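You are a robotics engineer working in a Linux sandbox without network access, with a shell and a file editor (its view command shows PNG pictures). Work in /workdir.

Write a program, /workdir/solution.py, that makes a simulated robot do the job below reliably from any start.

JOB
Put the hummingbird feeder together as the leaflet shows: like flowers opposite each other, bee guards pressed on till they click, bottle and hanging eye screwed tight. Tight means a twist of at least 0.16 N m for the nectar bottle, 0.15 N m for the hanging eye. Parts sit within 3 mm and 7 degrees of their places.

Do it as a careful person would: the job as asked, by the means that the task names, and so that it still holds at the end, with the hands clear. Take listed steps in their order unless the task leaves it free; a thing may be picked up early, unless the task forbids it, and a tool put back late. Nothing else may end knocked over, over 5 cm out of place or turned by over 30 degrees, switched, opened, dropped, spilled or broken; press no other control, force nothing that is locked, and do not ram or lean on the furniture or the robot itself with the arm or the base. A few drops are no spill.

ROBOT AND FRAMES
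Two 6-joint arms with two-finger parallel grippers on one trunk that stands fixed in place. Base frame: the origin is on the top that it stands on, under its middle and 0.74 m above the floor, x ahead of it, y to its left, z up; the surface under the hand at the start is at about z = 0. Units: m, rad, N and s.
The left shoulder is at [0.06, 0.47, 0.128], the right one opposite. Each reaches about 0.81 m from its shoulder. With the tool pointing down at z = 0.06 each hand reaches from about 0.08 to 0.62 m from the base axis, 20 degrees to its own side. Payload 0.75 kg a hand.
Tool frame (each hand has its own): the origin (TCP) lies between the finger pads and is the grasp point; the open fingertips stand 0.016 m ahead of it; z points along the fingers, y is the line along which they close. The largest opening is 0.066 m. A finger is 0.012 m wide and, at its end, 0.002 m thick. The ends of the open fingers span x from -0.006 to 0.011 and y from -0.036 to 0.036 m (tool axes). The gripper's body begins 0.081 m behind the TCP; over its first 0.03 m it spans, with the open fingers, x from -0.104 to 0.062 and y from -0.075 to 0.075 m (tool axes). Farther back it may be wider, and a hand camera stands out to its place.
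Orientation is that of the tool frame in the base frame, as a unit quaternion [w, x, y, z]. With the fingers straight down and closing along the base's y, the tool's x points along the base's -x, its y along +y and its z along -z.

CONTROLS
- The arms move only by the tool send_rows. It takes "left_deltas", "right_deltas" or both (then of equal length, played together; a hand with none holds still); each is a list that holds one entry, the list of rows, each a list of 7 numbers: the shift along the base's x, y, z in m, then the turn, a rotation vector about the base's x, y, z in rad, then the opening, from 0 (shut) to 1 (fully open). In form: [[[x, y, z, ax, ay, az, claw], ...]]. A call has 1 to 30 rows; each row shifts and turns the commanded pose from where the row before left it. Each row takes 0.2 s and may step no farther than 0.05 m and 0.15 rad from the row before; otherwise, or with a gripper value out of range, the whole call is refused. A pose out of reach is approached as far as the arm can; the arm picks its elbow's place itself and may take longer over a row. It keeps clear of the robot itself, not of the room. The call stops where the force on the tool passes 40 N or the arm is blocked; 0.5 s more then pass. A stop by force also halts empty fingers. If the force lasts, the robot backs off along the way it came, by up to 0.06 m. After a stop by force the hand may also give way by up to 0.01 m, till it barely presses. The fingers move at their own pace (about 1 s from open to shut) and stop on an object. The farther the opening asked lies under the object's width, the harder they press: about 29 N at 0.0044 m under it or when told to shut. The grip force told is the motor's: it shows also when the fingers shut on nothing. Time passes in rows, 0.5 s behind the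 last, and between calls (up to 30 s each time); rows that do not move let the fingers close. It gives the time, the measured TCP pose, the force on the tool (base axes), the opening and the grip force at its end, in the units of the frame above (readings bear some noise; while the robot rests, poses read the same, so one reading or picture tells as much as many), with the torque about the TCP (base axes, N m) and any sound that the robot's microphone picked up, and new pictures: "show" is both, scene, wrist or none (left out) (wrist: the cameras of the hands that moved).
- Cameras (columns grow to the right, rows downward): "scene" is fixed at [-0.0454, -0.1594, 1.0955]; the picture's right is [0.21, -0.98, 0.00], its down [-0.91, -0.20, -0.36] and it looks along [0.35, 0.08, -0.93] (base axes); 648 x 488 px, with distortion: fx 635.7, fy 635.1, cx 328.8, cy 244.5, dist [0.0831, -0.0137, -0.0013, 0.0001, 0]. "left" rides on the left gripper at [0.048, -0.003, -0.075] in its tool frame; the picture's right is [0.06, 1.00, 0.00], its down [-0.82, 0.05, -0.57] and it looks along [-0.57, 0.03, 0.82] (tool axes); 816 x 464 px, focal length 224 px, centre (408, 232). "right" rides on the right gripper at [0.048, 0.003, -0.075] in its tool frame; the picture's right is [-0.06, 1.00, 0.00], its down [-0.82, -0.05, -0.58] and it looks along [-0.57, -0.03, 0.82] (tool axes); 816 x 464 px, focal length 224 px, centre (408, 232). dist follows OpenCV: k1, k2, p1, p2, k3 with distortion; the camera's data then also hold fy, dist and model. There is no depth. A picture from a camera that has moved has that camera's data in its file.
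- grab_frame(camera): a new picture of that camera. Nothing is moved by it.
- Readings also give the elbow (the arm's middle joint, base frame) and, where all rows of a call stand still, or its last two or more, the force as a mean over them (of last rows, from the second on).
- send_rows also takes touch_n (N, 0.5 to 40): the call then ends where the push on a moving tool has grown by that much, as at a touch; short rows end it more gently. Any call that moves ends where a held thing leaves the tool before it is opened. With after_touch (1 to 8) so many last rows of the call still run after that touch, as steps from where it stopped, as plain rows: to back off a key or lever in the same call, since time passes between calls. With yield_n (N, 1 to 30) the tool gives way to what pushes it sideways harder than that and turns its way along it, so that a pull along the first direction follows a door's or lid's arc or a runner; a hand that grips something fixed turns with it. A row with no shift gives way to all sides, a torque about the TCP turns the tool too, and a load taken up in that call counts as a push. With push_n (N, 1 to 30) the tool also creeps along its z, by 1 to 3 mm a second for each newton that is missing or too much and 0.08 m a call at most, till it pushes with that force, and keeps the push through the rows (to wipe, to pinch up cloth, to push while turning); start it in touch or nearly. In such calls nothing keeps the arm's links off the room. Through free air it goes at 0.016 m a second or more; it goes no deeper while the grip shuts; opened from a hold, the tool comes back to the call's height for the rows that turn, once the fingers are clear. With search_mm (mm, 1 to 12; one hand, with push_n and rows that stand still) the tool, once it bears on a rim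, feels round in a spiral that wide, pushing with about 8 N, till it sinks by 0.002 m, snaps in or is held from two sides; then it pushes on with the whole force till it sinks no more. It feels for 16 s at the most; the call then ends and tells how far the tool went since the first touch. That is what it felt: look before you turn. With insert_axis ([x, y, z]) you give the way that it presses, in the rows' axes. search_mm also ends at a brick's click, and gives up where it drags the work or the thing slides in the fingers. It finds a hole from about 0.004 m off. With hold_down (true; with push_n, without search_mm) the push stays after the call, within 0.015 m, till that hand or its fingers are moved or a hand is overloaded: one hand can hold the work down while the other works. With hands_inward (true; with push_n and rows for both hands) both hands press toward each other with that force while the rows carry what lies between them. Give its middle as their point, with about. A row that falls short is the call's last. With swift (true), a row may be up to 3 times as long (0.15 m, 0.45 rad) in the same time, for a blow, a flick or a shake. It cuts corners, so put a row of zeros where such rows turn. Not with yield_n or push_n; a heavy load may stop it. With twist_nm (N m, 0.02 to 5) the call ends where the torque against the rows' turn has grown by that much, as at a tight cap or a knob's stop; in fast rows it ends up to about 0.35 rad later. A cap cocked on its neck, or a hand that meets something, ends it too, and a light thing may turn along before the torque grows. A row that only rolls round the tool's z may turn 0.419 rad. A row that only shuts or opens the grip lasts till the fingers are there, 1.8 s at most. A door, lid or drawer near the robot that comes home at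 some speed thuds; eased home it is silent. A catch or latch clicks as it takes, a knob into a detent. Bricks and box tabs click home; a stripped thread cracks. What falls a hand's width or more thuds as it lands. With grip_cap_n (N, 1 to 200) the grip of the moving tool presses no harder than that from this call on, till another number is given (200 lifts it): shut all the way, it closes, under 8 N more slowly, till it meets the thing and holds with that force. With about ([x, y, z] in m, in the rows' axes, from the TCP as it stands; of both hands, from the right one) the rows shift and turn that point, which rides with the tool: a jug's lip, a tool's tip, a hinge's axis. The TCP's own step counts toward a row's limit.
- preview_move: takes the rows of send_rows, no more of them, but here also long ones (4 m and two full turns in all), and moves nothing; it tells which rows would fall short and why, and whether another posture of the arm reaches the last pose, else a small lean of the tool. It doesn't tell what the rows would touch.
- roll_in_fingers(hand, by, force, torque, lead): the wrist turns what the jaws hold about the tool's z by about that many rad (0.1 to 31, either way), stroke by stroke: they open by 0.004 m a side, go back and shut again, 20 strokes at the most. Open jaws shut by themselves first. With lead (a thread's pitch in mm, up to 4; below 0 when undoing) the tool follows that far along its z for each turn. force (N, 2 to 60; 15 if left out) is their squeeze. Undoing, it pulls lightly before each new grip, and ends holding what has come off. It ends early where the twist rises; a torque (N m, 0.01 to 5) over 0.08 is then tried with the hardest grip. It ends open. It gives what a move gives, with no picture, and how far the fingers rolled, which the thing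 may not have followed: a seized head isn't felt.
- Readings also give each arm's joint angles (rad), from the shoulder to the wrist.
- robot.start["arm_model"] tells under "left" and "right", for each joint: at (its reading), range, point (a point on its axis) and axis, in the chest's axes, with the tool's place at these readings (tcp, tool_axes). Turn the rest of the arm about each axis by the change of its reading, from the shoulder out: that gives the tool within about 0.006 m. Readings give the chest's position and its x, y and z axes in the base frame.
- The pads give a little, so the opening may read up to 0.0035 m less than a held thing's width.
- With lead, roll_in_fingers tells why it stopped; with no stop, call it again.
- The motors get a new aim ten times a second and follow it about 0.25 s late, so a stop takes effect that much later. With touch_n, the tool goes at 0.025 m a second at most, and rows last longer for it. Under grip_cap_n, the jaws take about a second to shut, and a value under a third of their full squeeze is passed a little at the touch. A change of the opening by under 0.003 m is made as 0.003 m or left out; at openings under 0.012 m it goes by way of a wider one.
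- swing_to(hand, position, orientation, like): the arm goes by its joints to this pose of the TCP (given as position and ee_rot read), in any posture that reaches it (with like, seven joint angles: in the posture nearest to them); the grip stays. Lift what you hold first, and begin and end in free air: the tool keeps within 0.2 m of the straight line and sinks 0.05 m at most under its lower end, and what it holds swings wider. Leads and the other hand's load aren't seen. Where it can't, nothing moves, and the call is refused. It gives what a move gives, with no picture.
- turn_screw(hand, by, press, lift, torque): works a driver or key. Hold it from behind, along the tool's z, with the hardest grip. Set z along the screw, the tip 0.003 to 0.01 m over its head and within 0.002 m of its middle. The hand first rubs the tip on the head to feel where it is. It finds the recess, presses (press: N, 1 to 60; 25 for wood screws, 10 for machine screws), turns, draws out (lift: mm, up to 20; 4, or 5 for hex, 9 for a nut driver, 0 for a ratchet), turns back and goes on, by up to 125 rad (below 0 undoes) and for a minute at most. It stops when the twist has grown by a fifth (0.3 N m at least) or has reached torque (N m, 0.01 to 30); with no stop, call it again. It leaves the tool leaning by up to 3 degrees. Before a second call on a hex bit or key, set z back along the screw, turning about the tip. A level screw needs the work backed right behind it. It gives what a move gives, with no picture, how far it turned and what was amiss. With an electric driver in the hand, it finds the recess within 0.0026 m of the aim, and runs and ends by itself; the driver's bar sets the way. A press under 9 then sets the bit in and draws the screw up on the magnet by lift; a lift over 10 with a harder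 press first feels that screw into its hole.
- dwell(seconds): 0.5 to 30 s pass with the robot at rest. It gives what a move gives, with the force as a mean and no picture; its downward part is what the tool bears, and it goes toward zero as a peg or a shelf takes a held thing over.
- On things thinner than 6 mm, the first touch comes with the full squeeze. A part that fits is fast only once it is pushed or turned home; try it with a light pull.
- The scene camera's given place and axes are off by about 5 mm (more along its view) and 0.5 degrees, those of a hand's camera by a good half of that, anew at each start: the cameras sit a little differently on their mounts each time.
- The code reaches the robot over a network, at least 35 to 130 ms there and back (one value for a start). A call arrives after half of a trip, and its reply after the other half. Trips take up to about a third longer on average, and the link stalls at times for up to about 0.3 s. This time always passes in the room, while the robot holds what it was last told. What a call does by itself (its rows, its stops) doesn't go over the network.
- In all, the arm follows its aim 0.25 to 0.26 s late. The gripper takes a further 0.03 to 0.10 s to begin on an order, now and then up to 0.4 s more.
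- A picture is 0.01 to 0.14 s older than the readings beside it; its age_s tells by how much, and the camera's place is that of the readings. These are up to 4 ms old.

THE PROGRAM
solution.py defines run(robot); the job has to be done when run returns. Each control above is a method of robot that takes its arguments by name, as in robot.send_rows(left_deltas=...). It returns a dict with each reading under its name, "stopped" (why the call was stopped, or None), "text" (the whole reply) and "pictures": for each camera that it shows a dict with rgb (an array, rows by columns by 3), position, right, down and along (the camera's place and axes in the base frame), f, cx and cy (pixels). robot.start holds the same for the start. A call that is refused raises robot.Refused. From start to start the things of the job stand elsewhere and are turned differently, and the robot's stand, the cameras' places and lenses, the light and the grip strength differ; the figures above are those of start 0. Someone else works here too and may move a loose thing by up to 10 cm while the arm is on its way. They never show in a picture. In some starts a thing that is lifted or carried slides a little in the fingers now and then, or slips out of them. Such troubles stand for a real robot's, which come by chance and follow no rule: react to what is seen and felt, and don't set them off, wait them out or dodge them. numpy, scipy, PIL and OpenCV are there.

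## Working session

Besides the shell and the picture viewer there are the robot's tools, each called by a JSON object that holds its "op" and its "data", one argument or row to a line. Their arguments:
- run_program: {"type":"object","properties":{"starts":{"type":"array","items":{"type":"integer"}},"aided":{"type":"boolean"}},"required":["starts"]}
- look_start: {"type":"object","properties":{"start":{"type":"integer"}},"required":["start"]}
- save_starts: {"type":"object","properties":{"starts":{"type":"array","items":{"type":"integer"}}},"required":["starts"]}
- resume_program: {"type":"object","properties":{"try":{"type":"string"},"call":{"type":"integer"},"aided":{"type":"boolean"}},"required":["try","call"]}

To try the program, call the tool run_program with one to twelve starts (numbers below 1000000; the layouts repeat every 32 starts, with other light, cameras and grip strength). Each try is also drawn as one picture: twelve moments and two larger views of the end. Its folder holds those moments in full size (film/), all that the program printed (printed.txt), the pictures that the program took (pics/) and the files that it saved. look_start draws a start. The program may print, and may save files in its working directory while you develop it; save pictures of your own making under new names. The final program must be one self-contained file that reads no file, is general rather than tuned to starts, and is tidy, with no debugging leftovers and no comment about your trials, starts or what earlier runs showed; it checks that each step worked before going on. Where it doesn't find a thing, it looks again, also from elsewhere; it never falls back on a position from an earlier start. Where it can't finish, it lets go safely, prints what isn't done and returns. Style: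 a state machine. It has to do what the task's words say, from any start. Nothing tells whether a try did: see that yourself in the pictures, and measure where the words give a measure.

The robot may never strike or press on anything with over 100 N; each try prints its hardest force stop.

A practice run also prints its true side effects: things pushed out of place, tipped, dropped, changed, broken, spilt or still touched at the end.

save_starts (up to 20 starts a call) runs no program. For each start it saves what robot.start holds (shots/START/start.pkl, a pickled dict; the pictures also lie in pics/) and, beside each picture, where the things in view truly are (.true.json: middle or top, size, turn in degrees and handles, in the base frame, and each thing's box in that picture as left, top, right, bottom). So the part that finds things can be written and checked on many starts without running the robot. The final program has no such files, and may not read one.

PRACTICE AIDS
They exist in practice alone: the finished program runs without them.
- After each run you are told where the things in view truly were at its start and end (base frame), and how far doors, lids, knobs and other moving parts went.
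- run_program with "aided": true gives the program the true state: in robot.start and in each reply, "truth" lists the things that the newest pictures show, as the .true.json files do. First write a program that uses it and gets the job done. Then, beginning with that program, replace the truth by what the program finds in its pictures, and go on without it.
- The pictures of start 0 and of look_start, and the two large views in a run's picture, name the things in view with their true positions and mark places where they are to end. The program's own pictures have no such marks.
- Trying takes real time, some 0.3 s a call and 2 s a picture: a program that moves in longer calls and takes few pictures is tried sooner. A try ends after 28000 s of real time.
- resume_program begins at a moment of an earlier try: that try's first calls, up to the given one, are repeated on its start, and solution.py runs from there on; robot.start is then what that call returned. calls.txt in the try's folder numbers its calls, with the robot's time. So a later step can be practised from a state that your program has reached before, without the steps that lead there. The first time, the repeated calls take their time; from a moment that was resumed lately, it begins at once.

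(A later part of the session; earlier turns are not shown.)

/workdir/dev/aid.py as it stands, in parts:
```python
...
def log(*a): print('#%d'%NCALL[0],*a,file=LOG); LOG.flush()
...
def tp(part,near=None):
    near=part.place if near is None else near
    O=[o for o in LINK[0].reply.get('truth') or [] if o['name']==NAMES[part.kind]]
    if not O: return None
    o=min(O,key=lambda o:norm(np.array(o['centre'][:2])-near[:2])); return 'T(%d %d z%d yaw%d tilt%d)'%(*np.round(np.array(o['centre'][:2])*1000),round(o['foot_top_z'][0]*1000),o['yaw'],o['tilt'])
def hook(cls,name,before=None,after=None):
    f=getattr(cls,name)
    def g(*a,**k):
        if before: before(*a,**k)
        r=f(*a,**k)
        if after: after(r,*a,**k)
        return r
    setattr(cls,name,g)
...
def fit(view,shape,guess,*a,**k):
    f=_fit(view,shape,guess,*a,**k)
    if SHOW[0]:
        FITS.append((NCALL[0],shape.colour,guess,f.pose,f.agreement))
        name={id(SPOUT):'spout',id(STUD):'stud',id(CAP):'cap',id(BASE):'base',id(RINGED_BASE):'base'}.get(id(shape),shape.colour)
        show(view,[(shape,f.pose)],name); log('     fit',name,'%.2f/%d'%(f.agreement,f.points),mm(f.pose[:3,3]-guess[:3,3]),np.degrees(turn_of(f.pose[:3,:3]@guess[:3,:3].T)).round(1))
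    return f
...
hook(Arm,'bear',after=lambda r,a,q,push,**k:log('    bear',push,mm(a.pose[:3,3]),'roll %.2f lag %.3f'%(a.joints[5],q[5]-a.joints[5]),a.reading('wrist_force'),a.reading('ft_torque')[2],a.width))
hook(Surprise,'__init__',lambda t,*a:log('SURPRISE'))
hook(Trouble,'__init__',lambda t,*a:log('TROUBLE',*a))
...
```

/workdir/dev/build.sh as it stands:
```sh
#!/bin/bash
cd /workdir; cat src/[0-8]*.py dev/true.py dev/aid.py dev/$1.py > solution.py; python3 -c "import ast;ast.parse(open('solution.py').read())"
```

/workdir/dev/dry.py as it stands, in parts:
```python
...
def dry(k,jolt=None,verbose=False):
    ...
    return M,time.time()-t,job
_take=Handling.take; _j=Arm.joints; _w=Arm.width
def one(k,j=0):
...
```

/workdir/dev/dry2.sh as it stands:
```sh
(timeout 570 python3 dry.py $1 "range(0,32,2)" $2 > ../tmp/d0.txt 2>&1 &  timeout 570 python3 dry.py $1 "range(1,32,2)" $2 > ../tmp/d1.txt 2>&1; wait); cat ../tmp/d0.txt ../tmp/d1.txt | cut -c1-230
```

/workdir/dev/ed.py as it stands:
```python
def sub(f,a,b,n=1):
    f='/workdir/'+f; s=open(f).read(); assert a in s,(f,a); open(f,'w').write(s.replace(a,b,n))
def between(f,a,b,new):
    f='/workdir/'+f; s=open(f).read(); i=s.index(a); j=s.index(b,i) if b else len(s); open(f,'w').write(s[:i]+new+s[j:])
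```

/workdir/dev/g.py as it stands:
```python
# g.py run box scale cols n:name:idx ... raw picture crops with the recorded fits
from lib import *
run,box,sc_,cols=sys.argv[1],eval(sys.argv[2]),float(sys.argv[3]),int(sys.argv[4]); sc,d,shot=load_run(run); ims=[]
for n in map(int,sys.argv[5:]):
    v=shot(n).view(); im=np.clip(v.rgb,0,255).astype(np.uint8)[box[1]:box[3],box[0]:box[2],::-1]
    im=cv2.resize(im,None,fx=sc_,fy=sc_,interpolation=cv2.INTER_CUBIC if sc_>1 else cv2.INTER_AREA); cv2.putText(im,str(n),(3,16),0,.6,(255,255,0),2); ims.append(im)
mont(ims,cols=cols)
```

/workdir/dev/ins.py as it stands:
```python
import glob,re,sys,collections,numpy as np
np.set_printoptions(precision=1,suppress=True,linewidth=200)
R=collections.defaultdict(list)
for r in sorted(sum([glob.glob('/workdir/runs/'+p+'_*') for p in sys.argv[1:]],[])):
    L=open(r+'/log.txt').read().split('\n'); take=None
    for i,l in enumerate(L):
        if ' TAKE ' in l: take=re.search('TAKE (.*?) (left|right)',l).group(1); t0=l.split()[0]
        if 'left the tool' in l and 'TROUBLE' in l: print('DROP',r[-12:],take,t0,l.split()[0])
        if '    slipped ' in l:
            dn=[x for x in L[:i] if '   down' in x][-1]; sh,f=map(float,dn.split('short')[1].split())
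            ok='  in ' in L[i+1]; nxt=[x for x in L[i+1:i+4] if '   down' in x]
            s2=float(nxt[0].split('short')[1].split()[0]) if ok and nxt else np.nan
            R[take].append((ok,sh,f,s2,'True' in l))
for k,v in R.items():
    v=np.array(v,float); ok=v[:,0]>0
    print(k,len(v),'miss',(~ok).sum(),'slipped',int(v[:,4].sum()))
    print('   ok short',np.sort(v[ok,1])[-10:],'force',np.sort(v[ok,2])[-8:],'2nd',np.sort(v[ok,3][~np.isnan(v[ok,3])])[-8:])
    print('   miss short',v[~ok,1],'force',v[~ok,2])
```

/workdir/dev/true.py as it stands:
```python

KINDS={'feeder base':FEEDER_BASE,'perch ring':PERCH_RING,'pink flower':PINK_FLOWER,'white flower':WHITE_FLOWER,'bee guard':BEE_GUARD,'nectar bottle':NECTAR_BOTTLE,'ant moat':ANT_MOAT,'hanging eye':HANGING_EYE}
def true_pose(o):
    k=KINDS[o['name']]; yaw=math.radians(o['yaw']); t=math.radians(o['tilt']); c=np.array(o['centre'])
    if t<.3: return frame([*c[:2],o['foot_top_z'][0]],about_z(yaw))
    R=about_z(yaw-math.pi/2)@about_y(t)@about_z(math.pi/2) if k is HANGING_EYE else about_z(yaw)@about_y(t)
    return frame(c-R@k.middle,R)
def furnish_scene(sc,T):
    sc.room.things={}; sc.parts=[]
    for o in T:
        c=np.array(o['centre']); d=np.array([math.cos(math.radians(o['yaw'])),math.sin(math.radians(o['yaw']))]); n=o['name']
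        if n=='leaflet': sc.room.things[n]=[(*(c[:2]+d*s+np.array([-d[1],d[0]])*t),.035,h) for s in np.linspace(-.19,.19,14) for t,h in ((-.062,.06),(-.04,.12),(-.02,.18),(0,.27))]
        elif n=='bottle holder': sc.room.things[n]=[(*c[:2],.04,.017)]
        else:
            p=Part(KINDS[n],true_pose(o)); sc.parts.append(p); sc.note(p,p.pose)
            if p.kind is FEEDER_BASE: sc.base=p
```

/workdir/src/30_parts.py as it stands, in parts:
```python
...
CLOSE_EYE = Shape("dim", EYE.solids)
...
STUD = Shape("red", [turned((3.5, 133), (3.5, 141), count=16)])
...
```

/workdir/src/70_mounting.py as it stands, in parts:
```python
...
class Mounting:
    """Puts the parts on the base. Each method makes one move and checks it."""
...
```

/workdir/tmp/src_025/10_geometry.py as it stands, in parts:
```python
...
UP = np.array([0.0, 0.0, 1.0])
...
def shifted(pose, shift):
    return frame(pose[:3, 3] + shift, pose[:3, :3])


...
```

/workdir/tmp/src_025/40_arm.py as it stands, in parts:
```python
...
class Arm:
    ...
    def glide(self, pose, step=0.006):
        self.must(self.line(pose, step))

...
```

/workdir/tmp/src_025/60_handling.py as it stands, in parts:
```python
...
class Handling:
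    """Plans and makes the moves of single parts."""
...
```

```bash
cd /workdir/dev; export OMP_NUM_THREADS=1; python3 - <<'E'
from ed import *
sub('dev/dry.py',"_take=Handling.take;","_c=Mounting.catches; Mounting.catches=lambda s,m:(_c(s,m),s.arm.glide(shifted(s.arm.pose,-UP*.025)),True)[2]\n_take=Handling.take;")
sub('dev/aid.py',"hook(Surprise","hook(Mounting,'catches',after=lambda r,s,m:log('  CATCH',r,tp(m.part)))\nhook(Surprise")
sub('dev/aid.py',"id(STUD):'stud',","id(STUD):'stud',id(CLOSE_EYE):'dim',")
E
bash dry2.sh [0] 18
```

```text
moves 16.5 18
7 0 9 1s riL TROUBLE no loose bee guard is to be seen base [ 0.187 -0.019]
moves 15.6875 18
```

```bash
cd /workdir; bash dev/build.sh full
```

```text
(no output)
```

{"op": "run_program", "data": {
  "starts": [1,20,24,25,26,27,29,30,31,0,3,7],
  "aided": true
}}

```text
start 1: the program ran to its end; ended at 1185 s after 732 calls; force stops 1, the hardest at 40 N; side effects: none; picture: runs/026_start1/film.png
truly, at the start (base frame, m): feeder base middle [0.32, 0.0, 0.028], turned -90.0 degrees; perch ring middle [0.279, 0.307, 0.006], turned 16.0 degrees; white flower middle [0.189, 0.063, 0.006], turned -92.0 degrees; pink flower middle [0.434, -0.003, 0.006], turned -87.0 degrees; white flower middle [0.289, -0.239, 0.006], turned -82.0 degrees; pink flower middle [0.462, -0.368, 0.006], turned 122.0 degrees; ant moat middle [0.391, -0.326, 0.009], turned 92.0 degrees; bee guard middle [0.463, -0.283, 0.007], turned 41.0 degrees; bee guard middle [0.425, -0.055, 0.007], turned -99.0 degrees; bee guard middle [0.164, -0.135, 0.007], turned -56.0 degrees; bee guard middle [0.177, -0.055, 0.007], turned -160.0 degrees; nectar bottle middle [0.155, -0.335, 0.029], turned 155.0 degrees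; hanging eye middle [0.346, -0.113, 0.008], turned -90.0 degrees; leaflet middle [0.625, -0.019, 0.133], turned -90.0 degrees; bottle holder middle [0.435, -0.19, 0.009], turned -90.0 degrees
truly, at the end (base frame, m): feeder base middle [0.307, -0.112, 0.028], turned -110.0 degrees; perch ring middle [0.307, -0.112, 0.018], turned -155.0 degrees; white flower middle [0.329, -0.161, 0.04], turned -14.0 degrees; pink flower middle [0.354, -0.09, 0.04], turned 120.0 degrees; white flower middle [0.285, -0.063, 0.04], turned 91.0 degrees; pink flower middle [0.258, -0.134, 0.04], turned 157.0 degrees; ant moat middle [0.308, -0.112, 0.165], turned -75.0 degrees; bee guard middle [0.285, -0.064, 0.054], turned 149.0 degrees; bee guard middle [0.259, -0.135, 0.054], turned -114.0 degrees; bee guard middle [0.355, -0.09, 0.054], turned -28.0 degrees; bee guard middle [0.329, -0.161, 0.054], turned 132.0 degrees; nectar bottle middle [0.307, -0.112, 0.105], turned 6.0 degrees; hanging eye middle [0.307, -0.112, 0.19], turned -17.0 degrees; bottle holder middle [0.435, -0.19, 0.009], turned -90.0 degrees
EYE: the hanging eye does not catch its thread
The feeder is put together.

start 20: the program ran to its end; ended at 1142 s after 687 calls; force stops 0; side effects: none; picture: runs/026_start20/film.png
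truly, at the start (base frame, m): feeder base middle [0.233, 0.064, 0.028], turned -157.0 degrees; perch ring middle [0.294, 0.333, 0.006], turned -99.0 degrees; white flower middle [0.402, 0.048, 0.006], turned 180.0 degrees; pink flower middle [0.293, -0.245, 0.006], turned -6.0 degrees; white flower middle [0.185, -0.086, 0.006], turned -45.0 degrees; pink flower middle [0.374, -0.266, 0.006], turned -179.0 degrees; ant moat middle [0.581, -0.286, 0.009], turned 122.0 degrees; bee guard middle [0.246, -0.305, 0.007], turned -169.0 degrees; bee guard middle [0.305, -0.307, 0.007], turned -167.0 degrees; bee guard middle [0.079, -0.174, 0.007], turned 72.0 degrees; bee guard middle [0.166, -0.289, 0.007], turned -31.0 degrees; nectar bottle middle [0.314, -0.21, 0.029], turned -124.0 degrees; hanging eye middle [0.399, 0.126, 0.008], turned 23.0 degrees; leaflet middle [0.606, -0.004, 0.133], turned -86.0 degrees; bottle holder middle [0.435, -0.14, 0.009], turned -90.0 degrees
truly, at the end (base frame, m): feeder base middle [0.475, -0.413, 0.028], turned -162.0 degrees; perch ring middle [0.475, -0.414, 0.018], turned 107.0 degrees; white flower middle [0.451, -0.46, 0.04], turned 16.0 degrees; pink flower middle [0.521, -0.438, 0.04], turned -117.0 degrees; white flower middle [0.498, -0.367, 0.04], turned -99.0 degrees; pink flower middle [0.427, -0.389, 0.04], turned -168.0 degrees; ant moat middle [0.475, -0.414, 0.165], turned 83.0 degrees; bee guard middle [0.522, -0.437, 0.054], turned 58.0 degrees; bee guard middle [0.428, -0.389, 0.054], turned -116.0 degrees; bee guard middle [0.451, -0.46, 0.054], turned -49.0 degrees; bee guard middle [0.499, -0.366, 0.054], turned -27.0 degrees; nectar bottle middle [0.475, -0.413, 0.105], turned 95.0 degrees; hanging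 eye middle [0.449, -0.417, 0.185], turned -18.0 degrees; bottle holder middle [0.435, -0.14, 0.009], turned -90.0 degrees
EYE: the fingers do not hold the hanging eye rightly
EYE: the hanging eye is not where it was
EYE: the hanging eye is not where it was
EYE: the hanging eye is not where it was
EYE: the hanging eye is not where it was
EYE: the hanging eye is not where it was
EYE: the hanging eye is not where it was
Not done: hanging eye.

start 24: the program ran to its end; ended at 1217 s after 723 calls; force stops 0; side effects: none; picture: runs/026_start24/film.png
truly, at the start (base frame, m): feeder base middle [0.213, 0.041, 0.028], turned -138.0 degrees; perch ring middle [0.313, 0.42, 0.006], turned -120.0 degrees; white flower middle [0.328, -0.219, 0.006], turned -48.0 degrees; pink flower middle [0.373, 0.156, 0.006], turned -95.0 degrees; white flower middle [0.197, -0.176, 0.006], turned -100.0 degrees; pink flower middle [0.154, -0.292, 0.006], turned 49.0 degrees; ant moat middle [0.586, -0.295, 0.009], turned -125.0 degrees; bee guard middle [0.111, -0.225, 0.007], turned -155.0 degrees; bee guard middle [0.26, -0.216, 0.007], turned 32.0 degrees; bee guard middle [0.389, -0.209, 0.007], turned -142.0 degrees; bee guard middle [0.314, -0.299, 0.007], turned 179.0 degrees; nectar bottle middle [0.433, -0.032, 0.029], turned 22.0 degrees; hanging eye middle [0.441, 0.115, 0.008], turned 68.0 degrees; bottle holder middle [0.435, -0.14, 0.009], turned -90.0 degrees; leaflet middle [0.625, 0.058, 0.133], turned -89.0 degrees
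truly, at the end (base frame, m): feeder base middle [0.167, -0.071, 0.028], turned 118.0 degrees; perch ring middle [0.166, -0.07, 0.018], turned -17.0 degrees; white flower middle [0.216, -0.086, 0.04], turned -179.0 degrees; pink flower middle [0.181, -0.019, 0.04], turned 139.0 degrees; white flower middle [0.115, -0.055, 0.04], turned 168.0 degrees; pink flower middle [0.151, -0.122, 0.04], turned -121.0 degrees; ant moat middle [0.167, -0.071, 0.165], turned -168.0 degrees; bee guard middle [0.217, -0.086, 0.054], turned 110.0 degrees; bee guard middle [0.182, -0.02, 0.054], turned 117.0 degrees; bee guard middle [0.116, -0.055, 0.054], turned 46.0 degrees; bee guard middle [0.151, -0.121, 0.054], turned 58.0 degrees; nectar bottle middle [0.167, -0.071, 0.105], turned -88.0 degrees; hanging eye middle [0.167, -0.071, 0.19], turned -75.0 degrees; bottle holder middle [0.435, -0.14, 0.009], turned -90.0 degrees
BOTTLE: the right arm cannot reach [ 0.43  -0.038  0.087]
BOTTLE: the right arm cannot reach [ 0.458 -0.022  0.088]
BOTTLE: the right arm cannot reach [ 0.43  -0.038  0.087]
The feeder is put together.

start 25: the program ran to its end; ended at 1010 s after 643 calls; force stops 0; side effects: none; picture: runs/026_start25/film.png
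truly, at the start (base frame, m): feeder base middle [0.173, -0.162, 0.028], turned -177.0 degrees; perch ring middle [0.349, 0.341, 0.006], turned -131.0 degrees; white flower middle [0.184, -0.017, 0.006], turned 73.0 degrees; pink flower middle [0.394, 0.11, 0.006], turned 42.0 degrees; white flower middle [0.288, -0.3, 0.006], turned 35.0 degrees; pink flower middle [0.394, -0.086, 0.006], turned 67.0 degrees; ant moat middle [0.14, -0.342, 0.009], turned -34.0 degrees; bee guard middle [0.395, -0.277, 0.007], turned -72.0 degrees; bee guard middle [0.272, -0.429, 0.007], turned 89.0 degrees; bee guard middle [0.243, -0.023, 0.007], turned -178.0 degrees; bee guard middle [0.344, -0.165, 0.007], turned -147.0 degrees; nectar bottle middle [0.468, -0.348, 0.029], turned -102.0 degrees; hanging eye middle [0.355, 0.016, 0.008], turned 48.0 degrees; bottle holder middle [0.435, -0.19, 0.009], turned -90.0 degrees; leaflet middle [0.622, -0.03, 0.133], turned -93.0 degrees
truly, at the end (base frame, m): feeder base middle [0.126, -0.125, 0.028], turned 172.0 degrees; perch ring middle [0.127, -0.124, 0.018], turned 128.0 degrees; white flower middle [0.094, -0.082, 0.04], turned 80.0 degrees; pink flower middle [0.084, -0.157, 0.04], turned 128.0 degrees; white flower middle [0.158, -0.168, 0.04], turned -144.0 degrees; pink flower middle [0.168, -0.093, 0.04], turned -86.0 degrees; ant moat middle [0.126, -0.125, 0.165], turned 12.0 degrees; bee guard middle [0.158, -0.167, 0.054], turned -120.0 degrees; bee guard middle [0.168, -0.093, 0.054], turned 110.0 degrees; bee guard middle [0.084, -0.157, 0.054], turned 46.0 degrees; bee guard middle [0.094, -0.083, 0.054], turned -54.0 degrees; nectar bottle middle [0.126, -0.125, 0.105], turned 14.0 degrees; hanging eye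 middle [0.126, -0.125, 0.19], turned 7.0 degrees; bottle holder middle [0.435, -0.19, 0.009], turned -90.0 degrees
FLOWERS: the base is not where it was
MOAT: the fingers do not hold the ant moat rightly
The feeder is put together.

start 26: the program ran to its end; ended at 1006 s after 611 calls; force stops 1, the hardest at 40 N; side effects: none; picture: runs/026_start26/film.png
truly, at the start (base frame, m): feeder base middle [0.295, 0.018, 0.028], turned 1.0 degrees; perch ring middle [0.305, 0.282, 0.006], turned 102.0 degrees; white flower middle [0.293, -0.354, 0.006], turned -112.0 degrees; pink flower middle [0.149, -0.115, 0.006], turned -85.0 degrees; white flower middle [0.414, -0.477, 0.006], turned -143.0 degrees; pink flower middle [0.273, -0.279, 0.006], turned -97.0 degrees; ant moat middle [0.537, -0.287, 0.009], turned 19.0 degrees; bee guard middle [0.162, -0.246, 0.007], turned 43.0 degrees; bee guard middle [0.415, -0.391, 0.007], turned 176.0 degrees; bee guard middle [0.375, -0.263, 0.007], turned 69.0 degrees; bee guard middle [0.454, -0.124, 0.007], turned -179.0 degrees; nectar bottle middle [0.277, -0.165, 0.029], turned 6.0 degrees; hanging eye middle [0.469, -0.002, 0.008], turned -13.0 degrees; bottle holder middle [0.435, -0.19, 0.009], turned -90.0 degrees; leaflet middle [0.629, -0.013, 0.133], turned -89.0 degrees
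truly, at the end (base frame, m): feeder base middle [0.227, -0.121, 0.028], turned 154.0 degrees; perch ring middle [0.226, -0.121, 0.018], turned 19.0 degrees; white flower middle [0.242, -0.171, 0.04], turned 160.0 degrees; pink flower middle [0.276, -0.104, 0.04], turned -140.0 degrees; white flower middle [0.209, -0.071, 0.04], turned -129.0 degrees; pink flower middle [0.177, -0.138, 0.04], turned -35.0 degrees; ant moat middle [0.537, -0.287, 0.009], turned 19.0 degrees; bee guard middle [0.176, -0.137, 0.054], turned 123.0 degrees; bee guard middle [0.244, -0.171, 0.054], turned 105.0 degrees; bee guard middle [0.21, -0.07, 0.054], turned 175.0 degrees; bee guard middle [0.277, -0.104, 0.054], turned -82.0 degrees; nectar bottle middle [0.227, -0.121, 0.114], turned 151.0 degrees; hanging eye middle [0.469, -0.002, 0.008], turned -13.0 degrees; bottle holder middle [0.435, -0.19, 0.009], turned -90.0 degrees
BOTTLE: the bottle has slipped in the fingers
While putting the bottle back: the right arm was stopped: stopped in row 30 (right hand): the force on the tool passed its limit at 40 N (the readings are from after the stop); the commanded pose is now the measured one
SURVEY: the base is not to be seen
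SURVEY: the base is not to be seen
SURVEY: the base is not to be seen
SURVEY: the base is not to be seen
SURVEY: the base is not to be seen
SURVEY: the base is not to be seen
SURVEY: the base is not to be seen
Not done: bottle, ant moat, hanging eye.

start 27: the program ran to its end; ended at 1583 s after 748 calls; force stops 0; side effects: none; picture: runs/026_start27/film.png
truly, at the start (base frame, m): feeder base middle [0.208, -0.082, 0.028], turned 160.0 degrees; perch ring middle [0.237, 0.299, 0.006], turned -19.0 degrees; white flower middle [0.119, -0.289, 0.006], turned -14.0 degrees; pink flower middle [0.215, -0.248, 0.006], turned 56.0 degrees; white flower middle [0.243, -0.379, 0.006], turned 35.0 degrees; pink flower middle [0.357, 0.055, 0.006], turned 64.0 degrees; ant moat middle [0.473, -0.277, 0.009], turned 88.0 degrees; bee guard middle [0.357, -0.329, 0.007], turned 25.0 degrees; bee guard middle [0.426, -0.046, 0.007], turned -156.0 degrees; bee guard middle [0.301, -0.35, 0.007], turned -127.0 degrees; bee guard middle [0.325, -0.237, 0.007], turned 53.0 degrees; nectar bottle middle [0.464, -0.089, 0.029], turned 64.0 degrees; hanging eye middle [0.439, 0.056, 0.008], turned -71.0 degrees; bottle holder middle [0.435, -0.19, 0.009], turned -90.0 degrees
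truly, at the end (base frame, m): feeder base middle [0.209, -0.082, 0.028], turned 160.0 degrees; perch ring middle [0.21, -0.082, 0.018], turned 159.0 degrees; white flower middle [0.231, -0.13, 0.04], turned 163.0 degrees; pink flower middle [0.162, -0.104, 0.04], turned -65.0 degrees; white flower middle [0.187, -0.033, 0.04], turned 134.0 degrees; pink flower middle [0.257, -0.06, 0.04], turned 161.0 degrees; ant moat middle [0.473, -0.277, 0.009], turned 88.0 degrees; bee guard middle [0.161, -0.104, 0.054], turned -132.0 degrees; bee guard middle [0.187, -0.034, 0.054], turned -11.0 degrees; bee guard middle [0.231, -0.13, 0.054], turned -15.0 degrees; nectar bottle middle [0.464, -0.089, 0.029], turned 64.0 degrees; hanging eye middle [0.439, 0.056, 0.008], turned -71.0 degrees; bottle holder middle [0.435, -0.19, 0.009], turned -90.0 degrees
FLOWERS: the white flower is not where it was
GUARDS: no loose bee guard is to be seen
GUARDS: no loose bee guard is to be seen
GUARDS: no loose bee guard is to be seen
GUARDS: no loose bee guard is to be seen
GUARDS: no loose bee guard is to be seen
GUARDS: no loose bee guard is to be seen
GUARDS: no loose bee guard is to be seen
Not done: bottle, ant moat, bee guard, hanging eye.

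start 29: the program ran to its end; ended at 1180 s after 720 calls; force stops 0; side effects: none; picture: runs/026_start29/film.png
truly, at the start (base frame, m): feeder base middle [0.336, -0.014, 0.028], turned -85.0 degrees; perch ring middle [0.386, 0.304, 0.006], turned 13.0 degrees; white flower middle [0.306, -0.176, 0.006], turned -90.0 degrees; pink flower middle [0.201, -0.159, 0.006], turned 145.0 degrees; white flower middle [0.246, -0.328, 0.006], turned -147.0 degrees; pink flower middle [0.471, -0.011, 0.006], turned -170.0 degrees; ant moat middle [0.106, -0.067, 0.009], turned 84.0 degrees; bee guard middle [0.33, -0.241, 0.007], turned -14.0 degrees; bee guard middle [0.409, -0.31, 0.007], turned 126.0 degrees; bee guard middle [0.397, -0.361, 0.007], turned -6.0 degrees; bee guard middle [0.318, -0.439, 0.007], turned -64.0 degrees; nectar bottle middle [0.253, -0.417, 0.029], turned -171.0 degrees; hanging eye middle [0.332, 0.128, 0.008], turned 49.0 degrees; bottle holder middle [0.435, -0.19, 0.009], turned -90.0 degrees; leaflet middle [0.635, 0.001, 0.133], turned -89.0 degrees
truly, at the end (base frame, m): feeder base middle [0.263, -0.114, 0.028], turned -100.0 degrees; perch ring middle [0.263, -0.114, 0.018], turned -54.0 degrees; white flower middle [0.22, -0.145, 0.04], turned -48.0 degrees; pink flower middle [0.232, -0.071, 0.04], turned -150.0 degrees; white flower middle [0.305, -0.083, 0.04], turned 161.0 degrees; pink flower middle [0.293, -0.158, 0.04], turned -77.0 degrees; ant moat middle [0.263, -0.114, 0.165], turned -101.0 degrees; bee guard middle [0.306, -0.083, 0.054], turned 15.0 degrees; bee guard middle [0.219, -0.144, 0.054], turned -53.0 degrees; bee guard middle [0.233, -0.07, 0.054], turned 113.0 degrees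; bee guard middle [0.293, -0.157, 0.054], turned -47.0 degrees; nectar bottle middle [0.263, -0.114, 0.105], turned -3.0 degrees; hanging eye middle [0.263, -0.114, 0.19], turned 50.0 degrees; bottle holder middle [0.435, -0.19, 0.009], turned -90.0 degrees
RING: the base is not where it was
The feeder is put together.

start 30: the program ran to its end; ended at 1118 s after 698 calls; force stops 0; side effects: none; picture: runs/026_start30/film.png
truly, at the start (base frame, m): feeder base middle [0.199, 0.072, 0.028], turned -101.0 degrees; perch ring middle [0.379, 0.37, 0.006], turned -93.0 degrees; white flower middle [0.228, -0.1, 0.006], turned 53.0 degrees; pink flower middle [0.346, 0.105, 0.006], turned -19.0 degrees; white flower middle [0.206, -0.299, 0.006], turned 123.0 degrees; pink flower middle [0.276, -0.285, 0.006], turned 157.0 degrees; ant moat middle [0.278, -0.202, 0.009], turned 30.0 degrees; bee guard middle [0.503, -0.324, 0.007], turned -177.0 degrees; bee guard middle [0.332, -0.263, 0.007], turned -90.0 degrees; bee guard middle [0.357, 0.007, 0.007], turned -151.0 degrees; bee guard middle [0.456, -0.298, 0.007], turned -97.0 degrees; nectar bottle middle [0.467, -0.068, 0.029], turned 66.0 degrees; hanging eye middle [0.157, -0.112, 0.008], turned 131.0 degrees; bottle holder middle [0.435, -0.19, 0.009], turned -90.0 degrees; leaflet middle [0.622, -0.038, 0.133], turned -90.0 degrees
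truly, at the end (base frame, m): feeder base middle [0.185, -0.049, 0.028], turned -154.0 degrees; perch ring middle [0.186, -0.049, 0.018], turned -18.0 degrees; white flower middle [0.135, -0.032, 0.04], turned 30.0 degrees; pink flower middle [0.168, -0.1, 0.04], turned -116.0 degrees; white flower middle [0.235, -0.066, 0.04], turned 39.0 degrees; pink flower middle [0.202, 0.001, 0.04], turned 124.0 degrees; ant moat middle [0.185, -0.049, 0.165], turned -163.0 degrees; bee guard middle [0.168, -0.099, 0.054], turned 26.0 degrees; bee guard middle [0.235, -0.066, 0.054], turned -93.0 degrees; bee guard middle [0.134, -0.032, 0.054], turned 54.0 degrees; bee guard middle [0.202, 0.001, 0.054], turned -54.0 degrees; nectar bottle middle [0.185, -0.049, 0.105], turned -171.0 degrees; hanging eye middle [0.185, -0.049, 0.19], turned -90.0 degrees; bottle holder middle [0.435, -0.19, 0.009], turned -90.0 degrees
FLOWERS: the white flower is not where it was
FLOWERS: the base is not where it was
The feeder is put together.

start 31: the program ran to its end; ended at 1448 s after 912 calls; force stops 0; side effects: none; picture: runs/026_start31/film.png
truly, at the start (base frame, m): feeder base middle [0.384, 0.023, 0.028], turned 94.0 degrees; perch ring middle [0.27, 0.349, 0.006], turned -107.0 degrees; white flower middle [0.243, 0.178, 0.006], turned 135.0 degrees; pink flower middle [0.234, -0.004, 0.006], turned -119.0 degrees; white flower middle [0.566, -0.282, 0.006], turned 57.0 degrees; pink flower middle [0.174, -0.173, 0.006], turned -163.0 degrees; ant moat middle [0.388, -0.419, 0.009], turned -138.0 degrees; bee guard middle [0.137, -0.001, 0.007], turned 87.0 degrees; bee guard middle [0.266, -0.06, 0.007], turned -14.0 degrees; bee guard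 middle [0.421, -0.28, 0.007], turned -141.0 degrees; bee guard middle [0.364, -0.313, 0.007], turned -93.0 degrees; nectar bottle middle [0.327, -0.183, 0.029], turned 20.0 degrees; hanging eye middle [0.406, 0.142, 0.008], turned 75.0 degrees; bottle holder middle [0.435, -0.19, 0.009], turned -90.0 degrees; leaflet middle [0.625, 0.024, 0.133], turned -92.0 degrees
truly, at the end (base frame, m): feeder base middle [0.468, -0.413, 0.028], turned 63.0 degrees; perch ring middle [0.468, -0.414, 0.018], turned 64.0 degrees; white flower middle [0.418, -0.43, 0.04], turned -61.0 degrees; pink flower middle [0.485, -0.464, 0.04], turned -22.0 degrees; white flower middle [0.517, -0.397, 0.04], turned -176.0 degrees; pink flower middle [0.451, -0.364, 0.04], turned -126.0 degrees; ant moat middle [0.469, -0.413, 0.165], turned -139.0 degrees; bee guard middle [0.418, -0.429, 0.054], turned -79.0 degrees; bee guard middle [0.484, -0.463, 0.054], turned -86.0 degrees; bee guard middle [0.452, -0.363, 0.054], turned -36.0 degrees; bee guard middle [0.519, -0.397, 0.054], turned -76.0 degrees; nectar bottle middle [0.468, -0.413, 0.105], turned -54.0 degrees; hanging eye middle [0.468, -0.413, 0.19], turned 111.0 degrees; bottle holder middle [0.435, -0.19, 0.009], turned -90.0 degrees
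FLOWERS: the fingers do not hold the base rightly
FLOWERS: the base is not where it was
EYE: the hanging eye has slipped in the fingers
EYE: the hanging eye does not catch its thread
The feeder is put together.

start 0: the program ran to its end; ended at 893 s after 542 calls; force stops 0; side effects: none; picture: runs/026_start0/film.png
truly, at the start (base frame, m): feeder base middle [0.303, -0.023, 0.028], turned 95.0 degrees; perch ring middle [0.296, 0.344, 0.006], turned -104.0 degrees; white flower middle [0.1, -0.079, 0.006], turned -7.0 degrees; pink flower middle [0.45, 0.114, 0.006], turned -123.0 degrees; white flower middle [0.344, -0.413, 0.006], turned 137.0 degrees; pink flower middle [0.477, -0.026, 0.006], turned 4.0 degrees; ant moat middle [0.531, -0.397, 0.009], turned -66.0 degrees; bee guard middle [0.414, -0.079, 0.007], turned 69.0 degrees; bee guard middle [0.495, -0.284, 0.007], turned 37.0 degrees; bee guard middle [0.334, -0.278, 0.007], turned 136.0 degrees; bee guard middle [0.338, -0.324, 0.007], turned -41.0 degrees; nectar bottle middle [0.192, -0.298, 0.029], turned 150.0 degrees; hanging eye middle [0.362, 0.102, 0.008], turned -105.0 degrees; bottle holder middle [0.435, -0.19, 0.009], turned -90.0 degrees; leaflet middle [0.629, 0.007, 0.133], turned -89.0 degrees
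truly, at the end (base frame, m): feeder base middle [0.268, -0.108, 0.028], turned 75.0 degrees; perch ring middle [0.267, -0.108, 0.018], turned 75.0 degrees; white flower middle [0.222, -0.135, 0.04], turned -23.0 degrees; pink flower middle [0.295, -0.153, 0.04], turned 34.0 degrees; white flower middle [0.314, -0.082, 0.04], turned -89.0 degrees; pink flower middle [0.241, -0.063, 0.04], turned -74.0 degrees; ant moat middle [0.268, -0.108, 0.165], turned 107.0 degrees; bee guard middle [0.222, -0.134, 0.054], turned -27.0 degrees; bee guard middle [0.294, -0.154, 0.054], turned -21.0 degrees; bee guard middle [0.242, -0.062, 0.054], turned -99.0 degrees; bee guard middle [0.314, -0.082, 0.054], turned -17.0 degrees; nectar bottle middle [0.268, -0.108, 0.105], turned 4.0 degrees; hanging eye middle [0.268, -0.108, 0.19], turned 172.0 degrees; bottle holder middle [0.435, -0.19, 0.009], turned -90.0 degrees
The feeder is put together.

start 3: the program ran to its end; ended at 1270 s after 802 calls; force stops 0; side effects: none; picture: runs/026_start3/film.png
truly, at the start (base frame, m): feeder base middle [0.262, -0.038, 0.028], turned 84.0 degrees; perch ring middle [0.123, 0.201, 0.006], turned -166.0 degrees; white flower middle [0.159, -0.228, 0.006], turned -76.0 degrees; pink flower middle [0.344, -0.382, 0.006], turned -97.0 degrees; white flower middle [0.246, -0.253, 0.006], turned 80.0 degrees; pink flower middle [0.251, -0.425, 0.006], turned -172.0 degrees; ant moat middle [0.423, -0.421, 0.009], turned -88.0 degrees; bee guard middle [0.008, -0.261, 0.007], turned -98.0 degrees; bee guard middle [-0.004, -0.211, 0.007], turned -33.0 degrees; bee guard middle [0.245, -0.482, 0.007], turned 123.0 degrees; bee guard middle [0.374, -0.138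, 0.007], turned 55.0 degrees; nectar bottle middle [0.368, -0.287, 0.076], turned -78.0 degrees; hanging eye middle [0.34, 0.158, 0.008], turned 52.0 degrees; bottle holder middle [0.368, -0.287, 0.009], turned -78.0 degrees
truly, at the end (base frame, m): feeder base middle [0.245, -0.089, 0.028], turned 51.0 degrees; perch ring middle [0.246, -0.089, 0.018], turned 53.0 degrees; white flower middle [0.298, -0.083, 0.04], turned -126.0 degrees; pink flower middle [0.252, -0.142, 0.04], turned -62.0 degrees; white flower middle [0.192, -0.094, 0.04], turned 154.0 degrees; pink flower middle [0.239, -0.037, 0.04], turned -104.0 degrees; ant moat middle [0.246, -0.089, 0.165], turned 161.0 degrees; bee guard middle [0.239, -0.036, 0.054], turned -107.0 degrees; bee guard middle [0.251, -0.141, 0.054], turned 140.0 degrees; bee guard middle [0.298, -0.083, 0.054], turned 126.0 degrees; bee guard middle [0.192, -0.094, 0.054], turned -129.0 degrees; nectar bottle middle [0.245, -0.089, 0.105], turned 91.0 degrees; hanging eye middle [0.245, -0.089, 0.19], turned -23.0 degrees; bottle holder middle [0.368, -0.287, 0.009], turned -78.0 degrees
EYE: the hanging eye does not catch its thread
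EYE: the hanging eye does not catch its thread
The feeder is put together.

start 7: the program ran to its end; ended at 1104 s after 695 calls; force stops 0; side effects: none; picture: runs/026_start7/film.png
truly, at the start (base frame, m): feeder base middle [0.187, -0.019, 0.028], turned 73.0 degrees; perch ring middle [0.194, 0.284, 0.006], turned 74.0 degrees; white flower middle [0.283, -0.158, 0.006], turned -127.0 degrees; pink flower middle [0.269, -0.241, 0.006], turned -83.0 degrees; white flower middle [0.394, -0.029, 0.006], turned -22.0 degrees; pink flower middle [0.431, -0.317, 0.006], turned 166.0 degrees; ant moat middle [0.42, -0.46, 0.009], turned 129.0 degrees; bee guard middle [0.303, -0.498, 0.007], turned -87.0 degrees; bee guard middle [0.212, -0.352, 0.007], turned -72.0 degrees; bee guard middle [0.267, -0.359, 0.007], turned -130.0 degrees; nectar bottle middle [0.039, -0.219, 0.029], turned -170.0 degrees; hanging eye middle [0.409, 0.095, 0.008], turned 9.0 degrees; bottle holder middle [0.385, -0.24, 0.009], turned -90.0 degrees
truly, at the end (base frame, m): feeder base middle [0.187, -0.033, 0.028], turned 51.0 degrees; perch ring middle [0.186, -0.034, 0.018], turned -174.0 degrees; white flower middle [0.181, 0.019, 0.04], turned -135.0 degrees; pink flower middle [0.239, -0.027, 0.04], turned 130.0 degrees; white flower middle [0.194, -0.086, 0.04], turned -25.0 degrees; pink flower middle [0.134, -0.04, 0.04], turned -121.0 degrees; ant moat middle [0.187, -0.033, 0.165], turned -32.0 degrees; bee guard middle [0.24, -0.027, 0.054], turned -63.0 degrees; bee guard middle [0.181, 0.02, 0.054], turned -22.0 degrees; bee guard middle [0.134, -0.039, 0.054], turned 30.0 degrees; bee guard middle [0.193, -0.086, 0.054], turned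 87.0 degrees; nectar bottle middle [0.187, -0.033, 0.105], turned 8.0 degrees; hanging eye middle [0.187, -0.033, 0.19], turned -30.0 degrees; bottle holder middle [0.385, -0.24, 0.009], turned -90.0 degrees
EYE: the hanging eye does not go in
The feeder is put together.
```

```bash
cd /workdir/dev; python3 ins.py 026 | cut -c1-220; cd ../runs; for r in 026_*; do echo "== $r"; awk '/TAKE hanging.*175/{p=1} p' $r/log.txt | grep -E "  in |CATCH|TROUBLE|held|down" | sed -E 's/ +/ /g; s/yaw-?[0-9]+ //' | head -14 | cut -c1-70 | tr '\n' ';'; echo; done 2>&1 | cut -c1-900
```

```text
white flower 24 miss 0 slipped 0
   ok short [0.1 0.1 0.2 0.2 0.3 0.4 0.6 0.6 0.7 0.7] force [5.6 5.8 5.8 6.  6.  6.1 6.2 6.5] 2nd [1.  1.  1.  1.  1.1 1.2 1.6 1.8]
   miss short [] force []
pink flower 25 miss 1 slipped 0
   ok short [0.3 0.4 0.5 0.5 0.6 0.7 0.7 0.8 0.8 0.9] force [5.8 5.9 6.  6.1 6.1 6.3 6.5 6.6] 2nd [0.5 0.6 0.7 0.9 0.9 1.  1.2 1.6]
   miss short [7.4] force [4.7]
bee guard 53 miss 6 slipped 0
   ok short [0.6 0.7 0.8 0.8 0.8 0.9 2.  2.1 2.5 2.5] force [ 7.4  9.5 10.2 12.4 12.6 17.  17.9 19.2] 2nd []
   miss short [4.  3.1 6.3 5.6 3.9 3.1] force [20.3 18.5 10.8 12.9  9.  18.6]
bottle 11 miss 1 slipped 1
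   ok short [-0.6 -0.5  0.3  0.3  0.4  0.6  0.6  0.9  0.9  0.9] force [ 5.5  5.6  6.6  8.3  9.   9.5  9.9 11.9] 2nd []
   miss short [3.4] force [12.7]
ant moat 10 miss 0 slipped 0
   ok short [-1.  -0.8 -0.8 -0.7 -0.   0.   0.1  0.1  0.6  0.8] force [5.7 5.9 6.  6.3 6.7 6.7 7.1 7.3] 2nd [-0.1 -0.1  0.2  0.2  1.1  1.3  1.5  1.8]
   miss short [] force []
hanging eye 35 miss 13 slipped 1
   ok short [0.9 0.9 1.  1.1 1.1 1.1 1.2 1.3 1.6 1.9] force [ 9.7 10.1 10.4 10.6 11.  12.5 12.8 15.2] 2nd []
   miss short [2.2 3.7 2.  2.  2.2 3.4 5.4 2.2 3.4 2.1 4.3 4.2 2.2] force [ 7.  12.2  4.4  0.2 11.1  9.4 17.2  2.   5.4  9.6  9.4  1.9  1.9]
== 026_start0
#431 held [-2.6 0.1 0.1] w 0.006 28.7 T(98 -83 z21 tilt1);#437 down 1 [ 0.1 0.2 -6.7] short 0.7 9.4;#438 in [-1.7 -0.6 -2.7] [ 6.4 11.5 9.4];#445 CATCH True T(268 -106 z170 tilt0);
== 026_start1
#529 held [-2.7 -0.1 0.6] w 0.0035 32.9 T(80 -101 z24 tilt11);#535 down 1 [-0.7 0.1 -6.5] short 0.7 5.5;#536 in [-0.8 0.5 -3.3] [5.6 6. 5.5];#543 CATCH False T(303 -101 z195 tilt10);#552 down 2 [-0.4 0.4 -7.9] short -0.3 10.4;#553 in [ 0.1 0.6 -4.3] [ 6.5 8.1 10.4];#560 CATCH False T(304 -100 z196 tilt10);#565 down 1 [-0.8 0. -7.5] short 0.0 8.1;#566 in [-0.8 0.5 -3.9] [7. 8.3 8.1];#573 CATCH False T(304 -100 z194 tilt11);#573 TROUBLE the hanging eye does not catch its thread;#578 down 2 [ -0.7 4.6 -15.1] short 0.8 5.6;#620 held [-0.8 -0. 1.8] w 0.0038 32.7 T(77 -100 z25 tilt1);#629 down 3 [-0.8 -0.1 -7.9] short -0.3 6.4;
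== 026_start20
#472 held [-1.3 0.1 0.7] w 0.0036 26.8 T(304 -154 z19 tilt3);#479 down 1 [ 0.8 0.2 -6.9] short 0.6 12.8;#480 in [ 1.3 -0.1 -3.4] [14.4 1.5 12.8];#487 CATCH True T(469 -406 z175 tilt2);#493 TROUBLE the fingers do not hold the hanging eye rightly;#525 TROUBLE the hanging eye is not where it was;#556 TROUBLE the hanging eye is not where it was;#589 TROUBLE the hanging eye is not where it was;#621 TROUBLE the hanging eye is not where it was;#652 TROUBLE the hanging eye is not where it was;#683 TROUBLE the hanging eye is not where it was;
== 026_start24
#588 held [-0.4 -0. -0.6] w 0.0031 33.2 T(305 -184 z23 tilt3);#600 down 4 [-0.7 -0.7 -5.7] short 2.2 7.0;#610 down 4 [-1.2 -0.4 -5.8] short 1.6 6.0;#611 in [-0.7 -0.3 -2.4] [-0.1 -0.7 6. ];#618 CATCH True T(165 -63 z170 tilt0);
== 026_start25
#549 held [-2.4 -0.3 0.2] w 0.0057 33.0 T(316 -112 z26 tilt0);#556 down 1 [ 0.4 0. -6.9] short 0.6 4.1;#557 in [-2.5 -1.5 -4.6] [ 1.1 10.6 4.1];#564 CATCH True T(127 -120 z170 tilt1);
== 026_start26

== 026_start27

== 026_start29
#594 held [-3. 0.3 -0.4] w 0.0059 24.2 T(120 -14 z21 tilt1);#602 down 3 [-0.2 -1. -4.8] short 3.7 12.2;#610 down 1 [-0.3 -0.6 -8.5] short 0.6 11.0;#611 in [ 0.4 -0.7 -3.4] [ 8.5 14.1 11. ];#618 CATCH True T(265 -108 z172 tilt1);
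== 026_start3
#462 held [-1.8 -0.2 0.9] w 0.0034 26.4 T(74 -143 z22 tilt9);#468 down 2 [ 0.7 0.7 -6.1] short 0.8 5.3;#469 in [ 1.4 0.5 -3.2] [2.7 5.1 5.3];#476 CATCH False T(247 -75 z197 tilt6);#483 down 2 [-0.2 0.7 -7.3] short 0.9 15.2;#484 in [-0.2 1.4 -3.1] [ 6.7 13.2 15.2];#491 CATCH False T(246 -74 z197 tilt7);#497 down 1 [-0. 0.4 -6. ] short 0.9 8.0;#498 in [ 0.1 0.3 -3.1] [ 6.6 12.2 8. ];#505 CATCH False T(246 -78 z199 tilt7);#505 TROUBLE the hanging eye does not catch its thread;#509 down 1 [ 0.5 -2.9 -26. ] short -0.5 6.2;#551 held [ 0.5 -0.3 -1.5] w 0.0032 26.2 T(78 -140 z24 tilt5);#560 down 4 [-0.2 -0.1 -5.5] short 1.1 8.5;
== 026_start30
#573 held [-0.9 -0. -0.3] w 0.0053 23.2 T(345 -117 z21 tilt1);#581 down 1 [-0.4 0.1 -7.5] short 0.1 9.7;#582 in [ 0.1 0.3 -3.9] [ 2. 11.2 9.7];#589 CATCH True T(185 -44 z171 tilt0);
== 026_start31
#602 held [-2.7 -0.8 -0.8] w 0.0053 30.7 T(306 -94 z18 tilt1);#611 down 4 [-0. 0.5 -6.6] short 2.0 4.4;#621 down 4 [-0.6 -0.5 -5.5] short 2.0 0.2;#631 down 4 [ 0.1 0.1 -6.3] short 2.2 11.1;#640 down 3 [ 0.1 0.7 -4.7] short 3.4 9.4;#648 down 2 [ 0.9 -0.5 -3.3] short 5.4 17.2;#650 TROUBLE the hanging eye has slipped in the fingers;#656 down 3 [ 3.1 1. -16.4] short 3.3 20.1;#698 held [-1.6 -0.3 0.9] w 0.0034 30.7 T(309 -87 z24 tilt8);#710 down 4 [-0. 0.2 -7.7] short 1.2 6.5;#711 in [ 0.3 -0.1 -2.8] [-1.2 0.6 6.5];#718 CATCH False T(473 -412 z197 tilt6);#727 down 4 [-0.1 0.9 -6.1] short 1.1 5.9;#728 in [-0.4 1.2 -2.9] [-1.5 0.9 5.9];
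== 026_start7
#498 held [-2.7 0.1 -0. ] w 0.0053 27.7 T(282 -184 z26 tilt0);#508 down 4 [-0.4 -1.4 -4.5] short 2.2 2.0;#516 down 3 [ 0.6 -0.6 -4.3] short 3.4 5.4;#527 down 4 [ 0.7 -0.4 -5.1] short 2.1 9.6;#535 down 3 [ 0.7 -0.6 -3.4] short 4.3 9.4;#543 down 3 [ 0.2 -1.6 -4. ] short 4.2 1.9;#554 down 4 [-0.3 -1.1 -6. ] short 2.2 1.9;#556 TROUBLE the hanging eye does not go in;#560 down 1 [ 3.1 2.1 -21.2] short 0.4 9.9;#603 held [-2.5 -0.5 -0.9] w 0.0056 28.5 T(284 -181 z22 tilt0);#611 down 4 [-0.5 -0.4 -6.6] short 1.3 6.9;#612 in [-2.2 -0.9 -3.9] [ 3.4 14.7 6.9];#619 CATCH True T(189 -27 z171 tilt1);
```

```bash
cd /workdir/runs; sed -n '/^#472 /,/^#494/p' 026_start20/log.txt | cut -c1-130; for r in 026_start{0,1,3,24,25,29,30,31,7}; do grep -B2 CATCH $r/log.txt | grep -v "^--" | awk '/fit/{printf "%s z%s  ",$4,$0~/\[/?substr($0,index($0,"["),20):""} /CATCH/{print $3,$(NF-2),$NF}' | head -3; done; cd ../dev; python3 g.py 026_start20 290,60,530,280 2 3 475 480 484 486
```

```text
#472      fit dim 1.00/38 [ 1.2  0.2 -1.1] [ 0.4 -5.1 -0.1]
#472   held [-1.3  0.1  0.7] w 0.0036 26.8 T(304 -154 z19 yaw3 tilt3)
#474      fit dim 0.92/38 [ 0.1 -0.1 -0.1] [-0.  -0.1  0.1]
#474      fit stud 0.94/18 [ 0.5 -4.6  0. ] [ 0. -0. -0.]
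#478     settled 4 [ 0.4 -0.3 -0.5]
#479     down 1 [ 0.8  0.2 -6.9] short 0.6 12.8
#480      fit dim 0.65/40 [-1.   0.3 -0.7] [ 0.4  0.9 -0.1]
#480     slipped False [0. 0. 0.] 0
#480   in [ 1.3 -0.1 -3.4] [14.4  1.5 12.8]
#484      fit green 0.07/87 [ -3.8   1.8 -16.7] [-0.1 -0.1  0. ]
#486      fit green 0.68/108 [10.5 -5.7 -2.7] [-0.2  0.1 -0. ]
#487   CATCH True T(469 -406 z175 yaw-143 tilt2)
#488     bear 9 [ 471.2 -403.2  211.2] roll 2.69 lag 0.000 [ 8.3  1.5 17.8] 0.04 0.0034
#489     bear 9 [ 471.2 -403.2  211.1] roll 2.69 lag 0.008 [ 4.8  1.3 15.4] -0.01 0.0034
#490     bear 0 [ 471.2 -403.2  211.2] roll 2.70 lag -0.004 [7.  0.4 5.5] 0.0 0.0034
#492     bear 0 [ 470.2 -403.6  212.5] roll -0.45 lag -0.004 [-2.5 -1.3 -0.5] -0.01 0.0459
#493 TROUBLE the fingers do not hold the hanging eye rightly
#523 survey bas(479 -408)
#525      fit black 0.20/86 [-4.1 -2.5 -0.1] [  0.   0. -14.]
#525 TROUBLE the hanging eye is not where it was
#554 survey bas(478 -407)
#556      fit black 0.17/81 [-4.6  5.6  0. ] [ -0.    0.  -23.4]
#556 TROUBLE the hanging eye is not where it was
#585 survey bas(481 -413)
#587      fit black 0.46/85 [ -1.3 -10.2   0. ] [ 0.  -0.  19.5]
#587   seen [ 480.1 -423.8] T(449 -417 z154 yaw-18 tilt49)
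#589      fit black 0.23/108 [-3.5 -2.2 -0.1] [ 0.  -0.  26.3]
#589 TROUBLE the hanging eye is not where it was
#619 survey bas(479 -410)
#621      fit black 0.28/81 [ 4.7 -6.6 -0. ] [ 0.  -0.  37.4]
#621 TROUBLE the hanging eye is not where it was
#650 survey bas(477 -409)
#652      fit black 0.18/87 [-1.2 -2.9  0.1] [-0.   0.   0.1]
#652 TROUBLE the hanging eye is not where it was
#681 survey bas(479 -410)
#683      fit black 0.27/78 [ 4.3 -6.5 -0. ] [ 0.   0.  37.1]
#683 TROUBLE the hanging eye is not where it was
#687 end 71.148598619
0.77/93 z[-5.7 -2.5 -1.2] [-0  0.75/92 z[-6.6 -3.2 10. ] [-0  True z170 tilt0)
0.81/94 z[-1.4 -2.   0.3] [-0  0.78/92 z[-1.5 -2.   0.4] [-0  False z195 tilt10)
0.82/91 z[-1.6 -1.8  0.6] [-0  0.77/92 z[-1.5 -1.9  0.2] [-0  False z196 tilt10)
0.83/89 z[-1.4 -2.2  0.2] [-0  0.77/94 z[-1.6 -2.6  0.3] [-0  False z194 tilt11)
0.82/95 z[ 1.9 -1.5  1. ] [-0  0.75/96 z[ 1.8 -1.8 -0.4] [-0  False z197 tilt6)
0.82/93 z[ 3.3 -0.9  1. ] [-0  0.71/99 z[ 3.1 -1.1 -0. ] [-0  False z197 tilt7)
0.80/94 z[ 2.9 -3.   0.3] [-0  0.77/94 z[ 1.8 -5.5 -0.2] [ 0  False z199 tilt7)
0.79/97 z[-3.3 -2.6  0.9] [-0  0.79/97 z[-2.7 -3.8  8.8] [-0  True z170 tilt0)
0.79/98 z[-3.2 -1.1  0.4] [-0  0.77/98 z[-3.3 -1.3  9.3] [-0  True z170 tilt1)
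0.76/101 z[-2.7  2.3  1. ] [-0  0.76/101 z[-3.6  0.9  6.3] [-0  True z172 tilt1)
0.78/98 z[0.6 1.2 0.9] [-0.1   0.78/99 z[ 0.2 -0.8  7.4] [-0  True z171 tilt0)
0.77/97 z[0.9 3.1 3.6] [-0.1   0.76/93 z[1.2 3.2 3.9] [-0.2   False z197 tilt6)
0.78/95 z[-0.   2.6  3.4] [-0  0.75/100 z[-0.4  2.6  3.6] [-0  False z196 tilt6)
0.78/96 z[-1.1  2.7  3.3] [-0  0.78/98 z[-1.7  2.6  3.6] [-0  False z193 tilt7)
0.78/97 z[ 1.4 -1.5  1.2] [-0  0.78/96 z[ 2.1 -0.2  7.3] [-0  True z171 tilt1)Traceback (most recent call last):
  File "/workdir/dev/g.py", line 5, in <module>
    v=shot(n).view(); im=np.clip(v.rgb,0,255).astype(np.uint8)[box[1]:box[3],box[0]:box[2],::-1]
      ~~~~^^^
  File "/workdir/dev/lib.py", line 66, in shot
    s=d['SHOTS'][n]; return Shot(sc.left if s['side']=='left' else sc.right,dict(rgb=np.array(Image.open(files[n]).convert('RGB')),f=s['f'],cx=s['cx'],cy=s['cy']),s['q'],s['w'])
      ~~~~~~~~~~^^^
KeyError: 475
```

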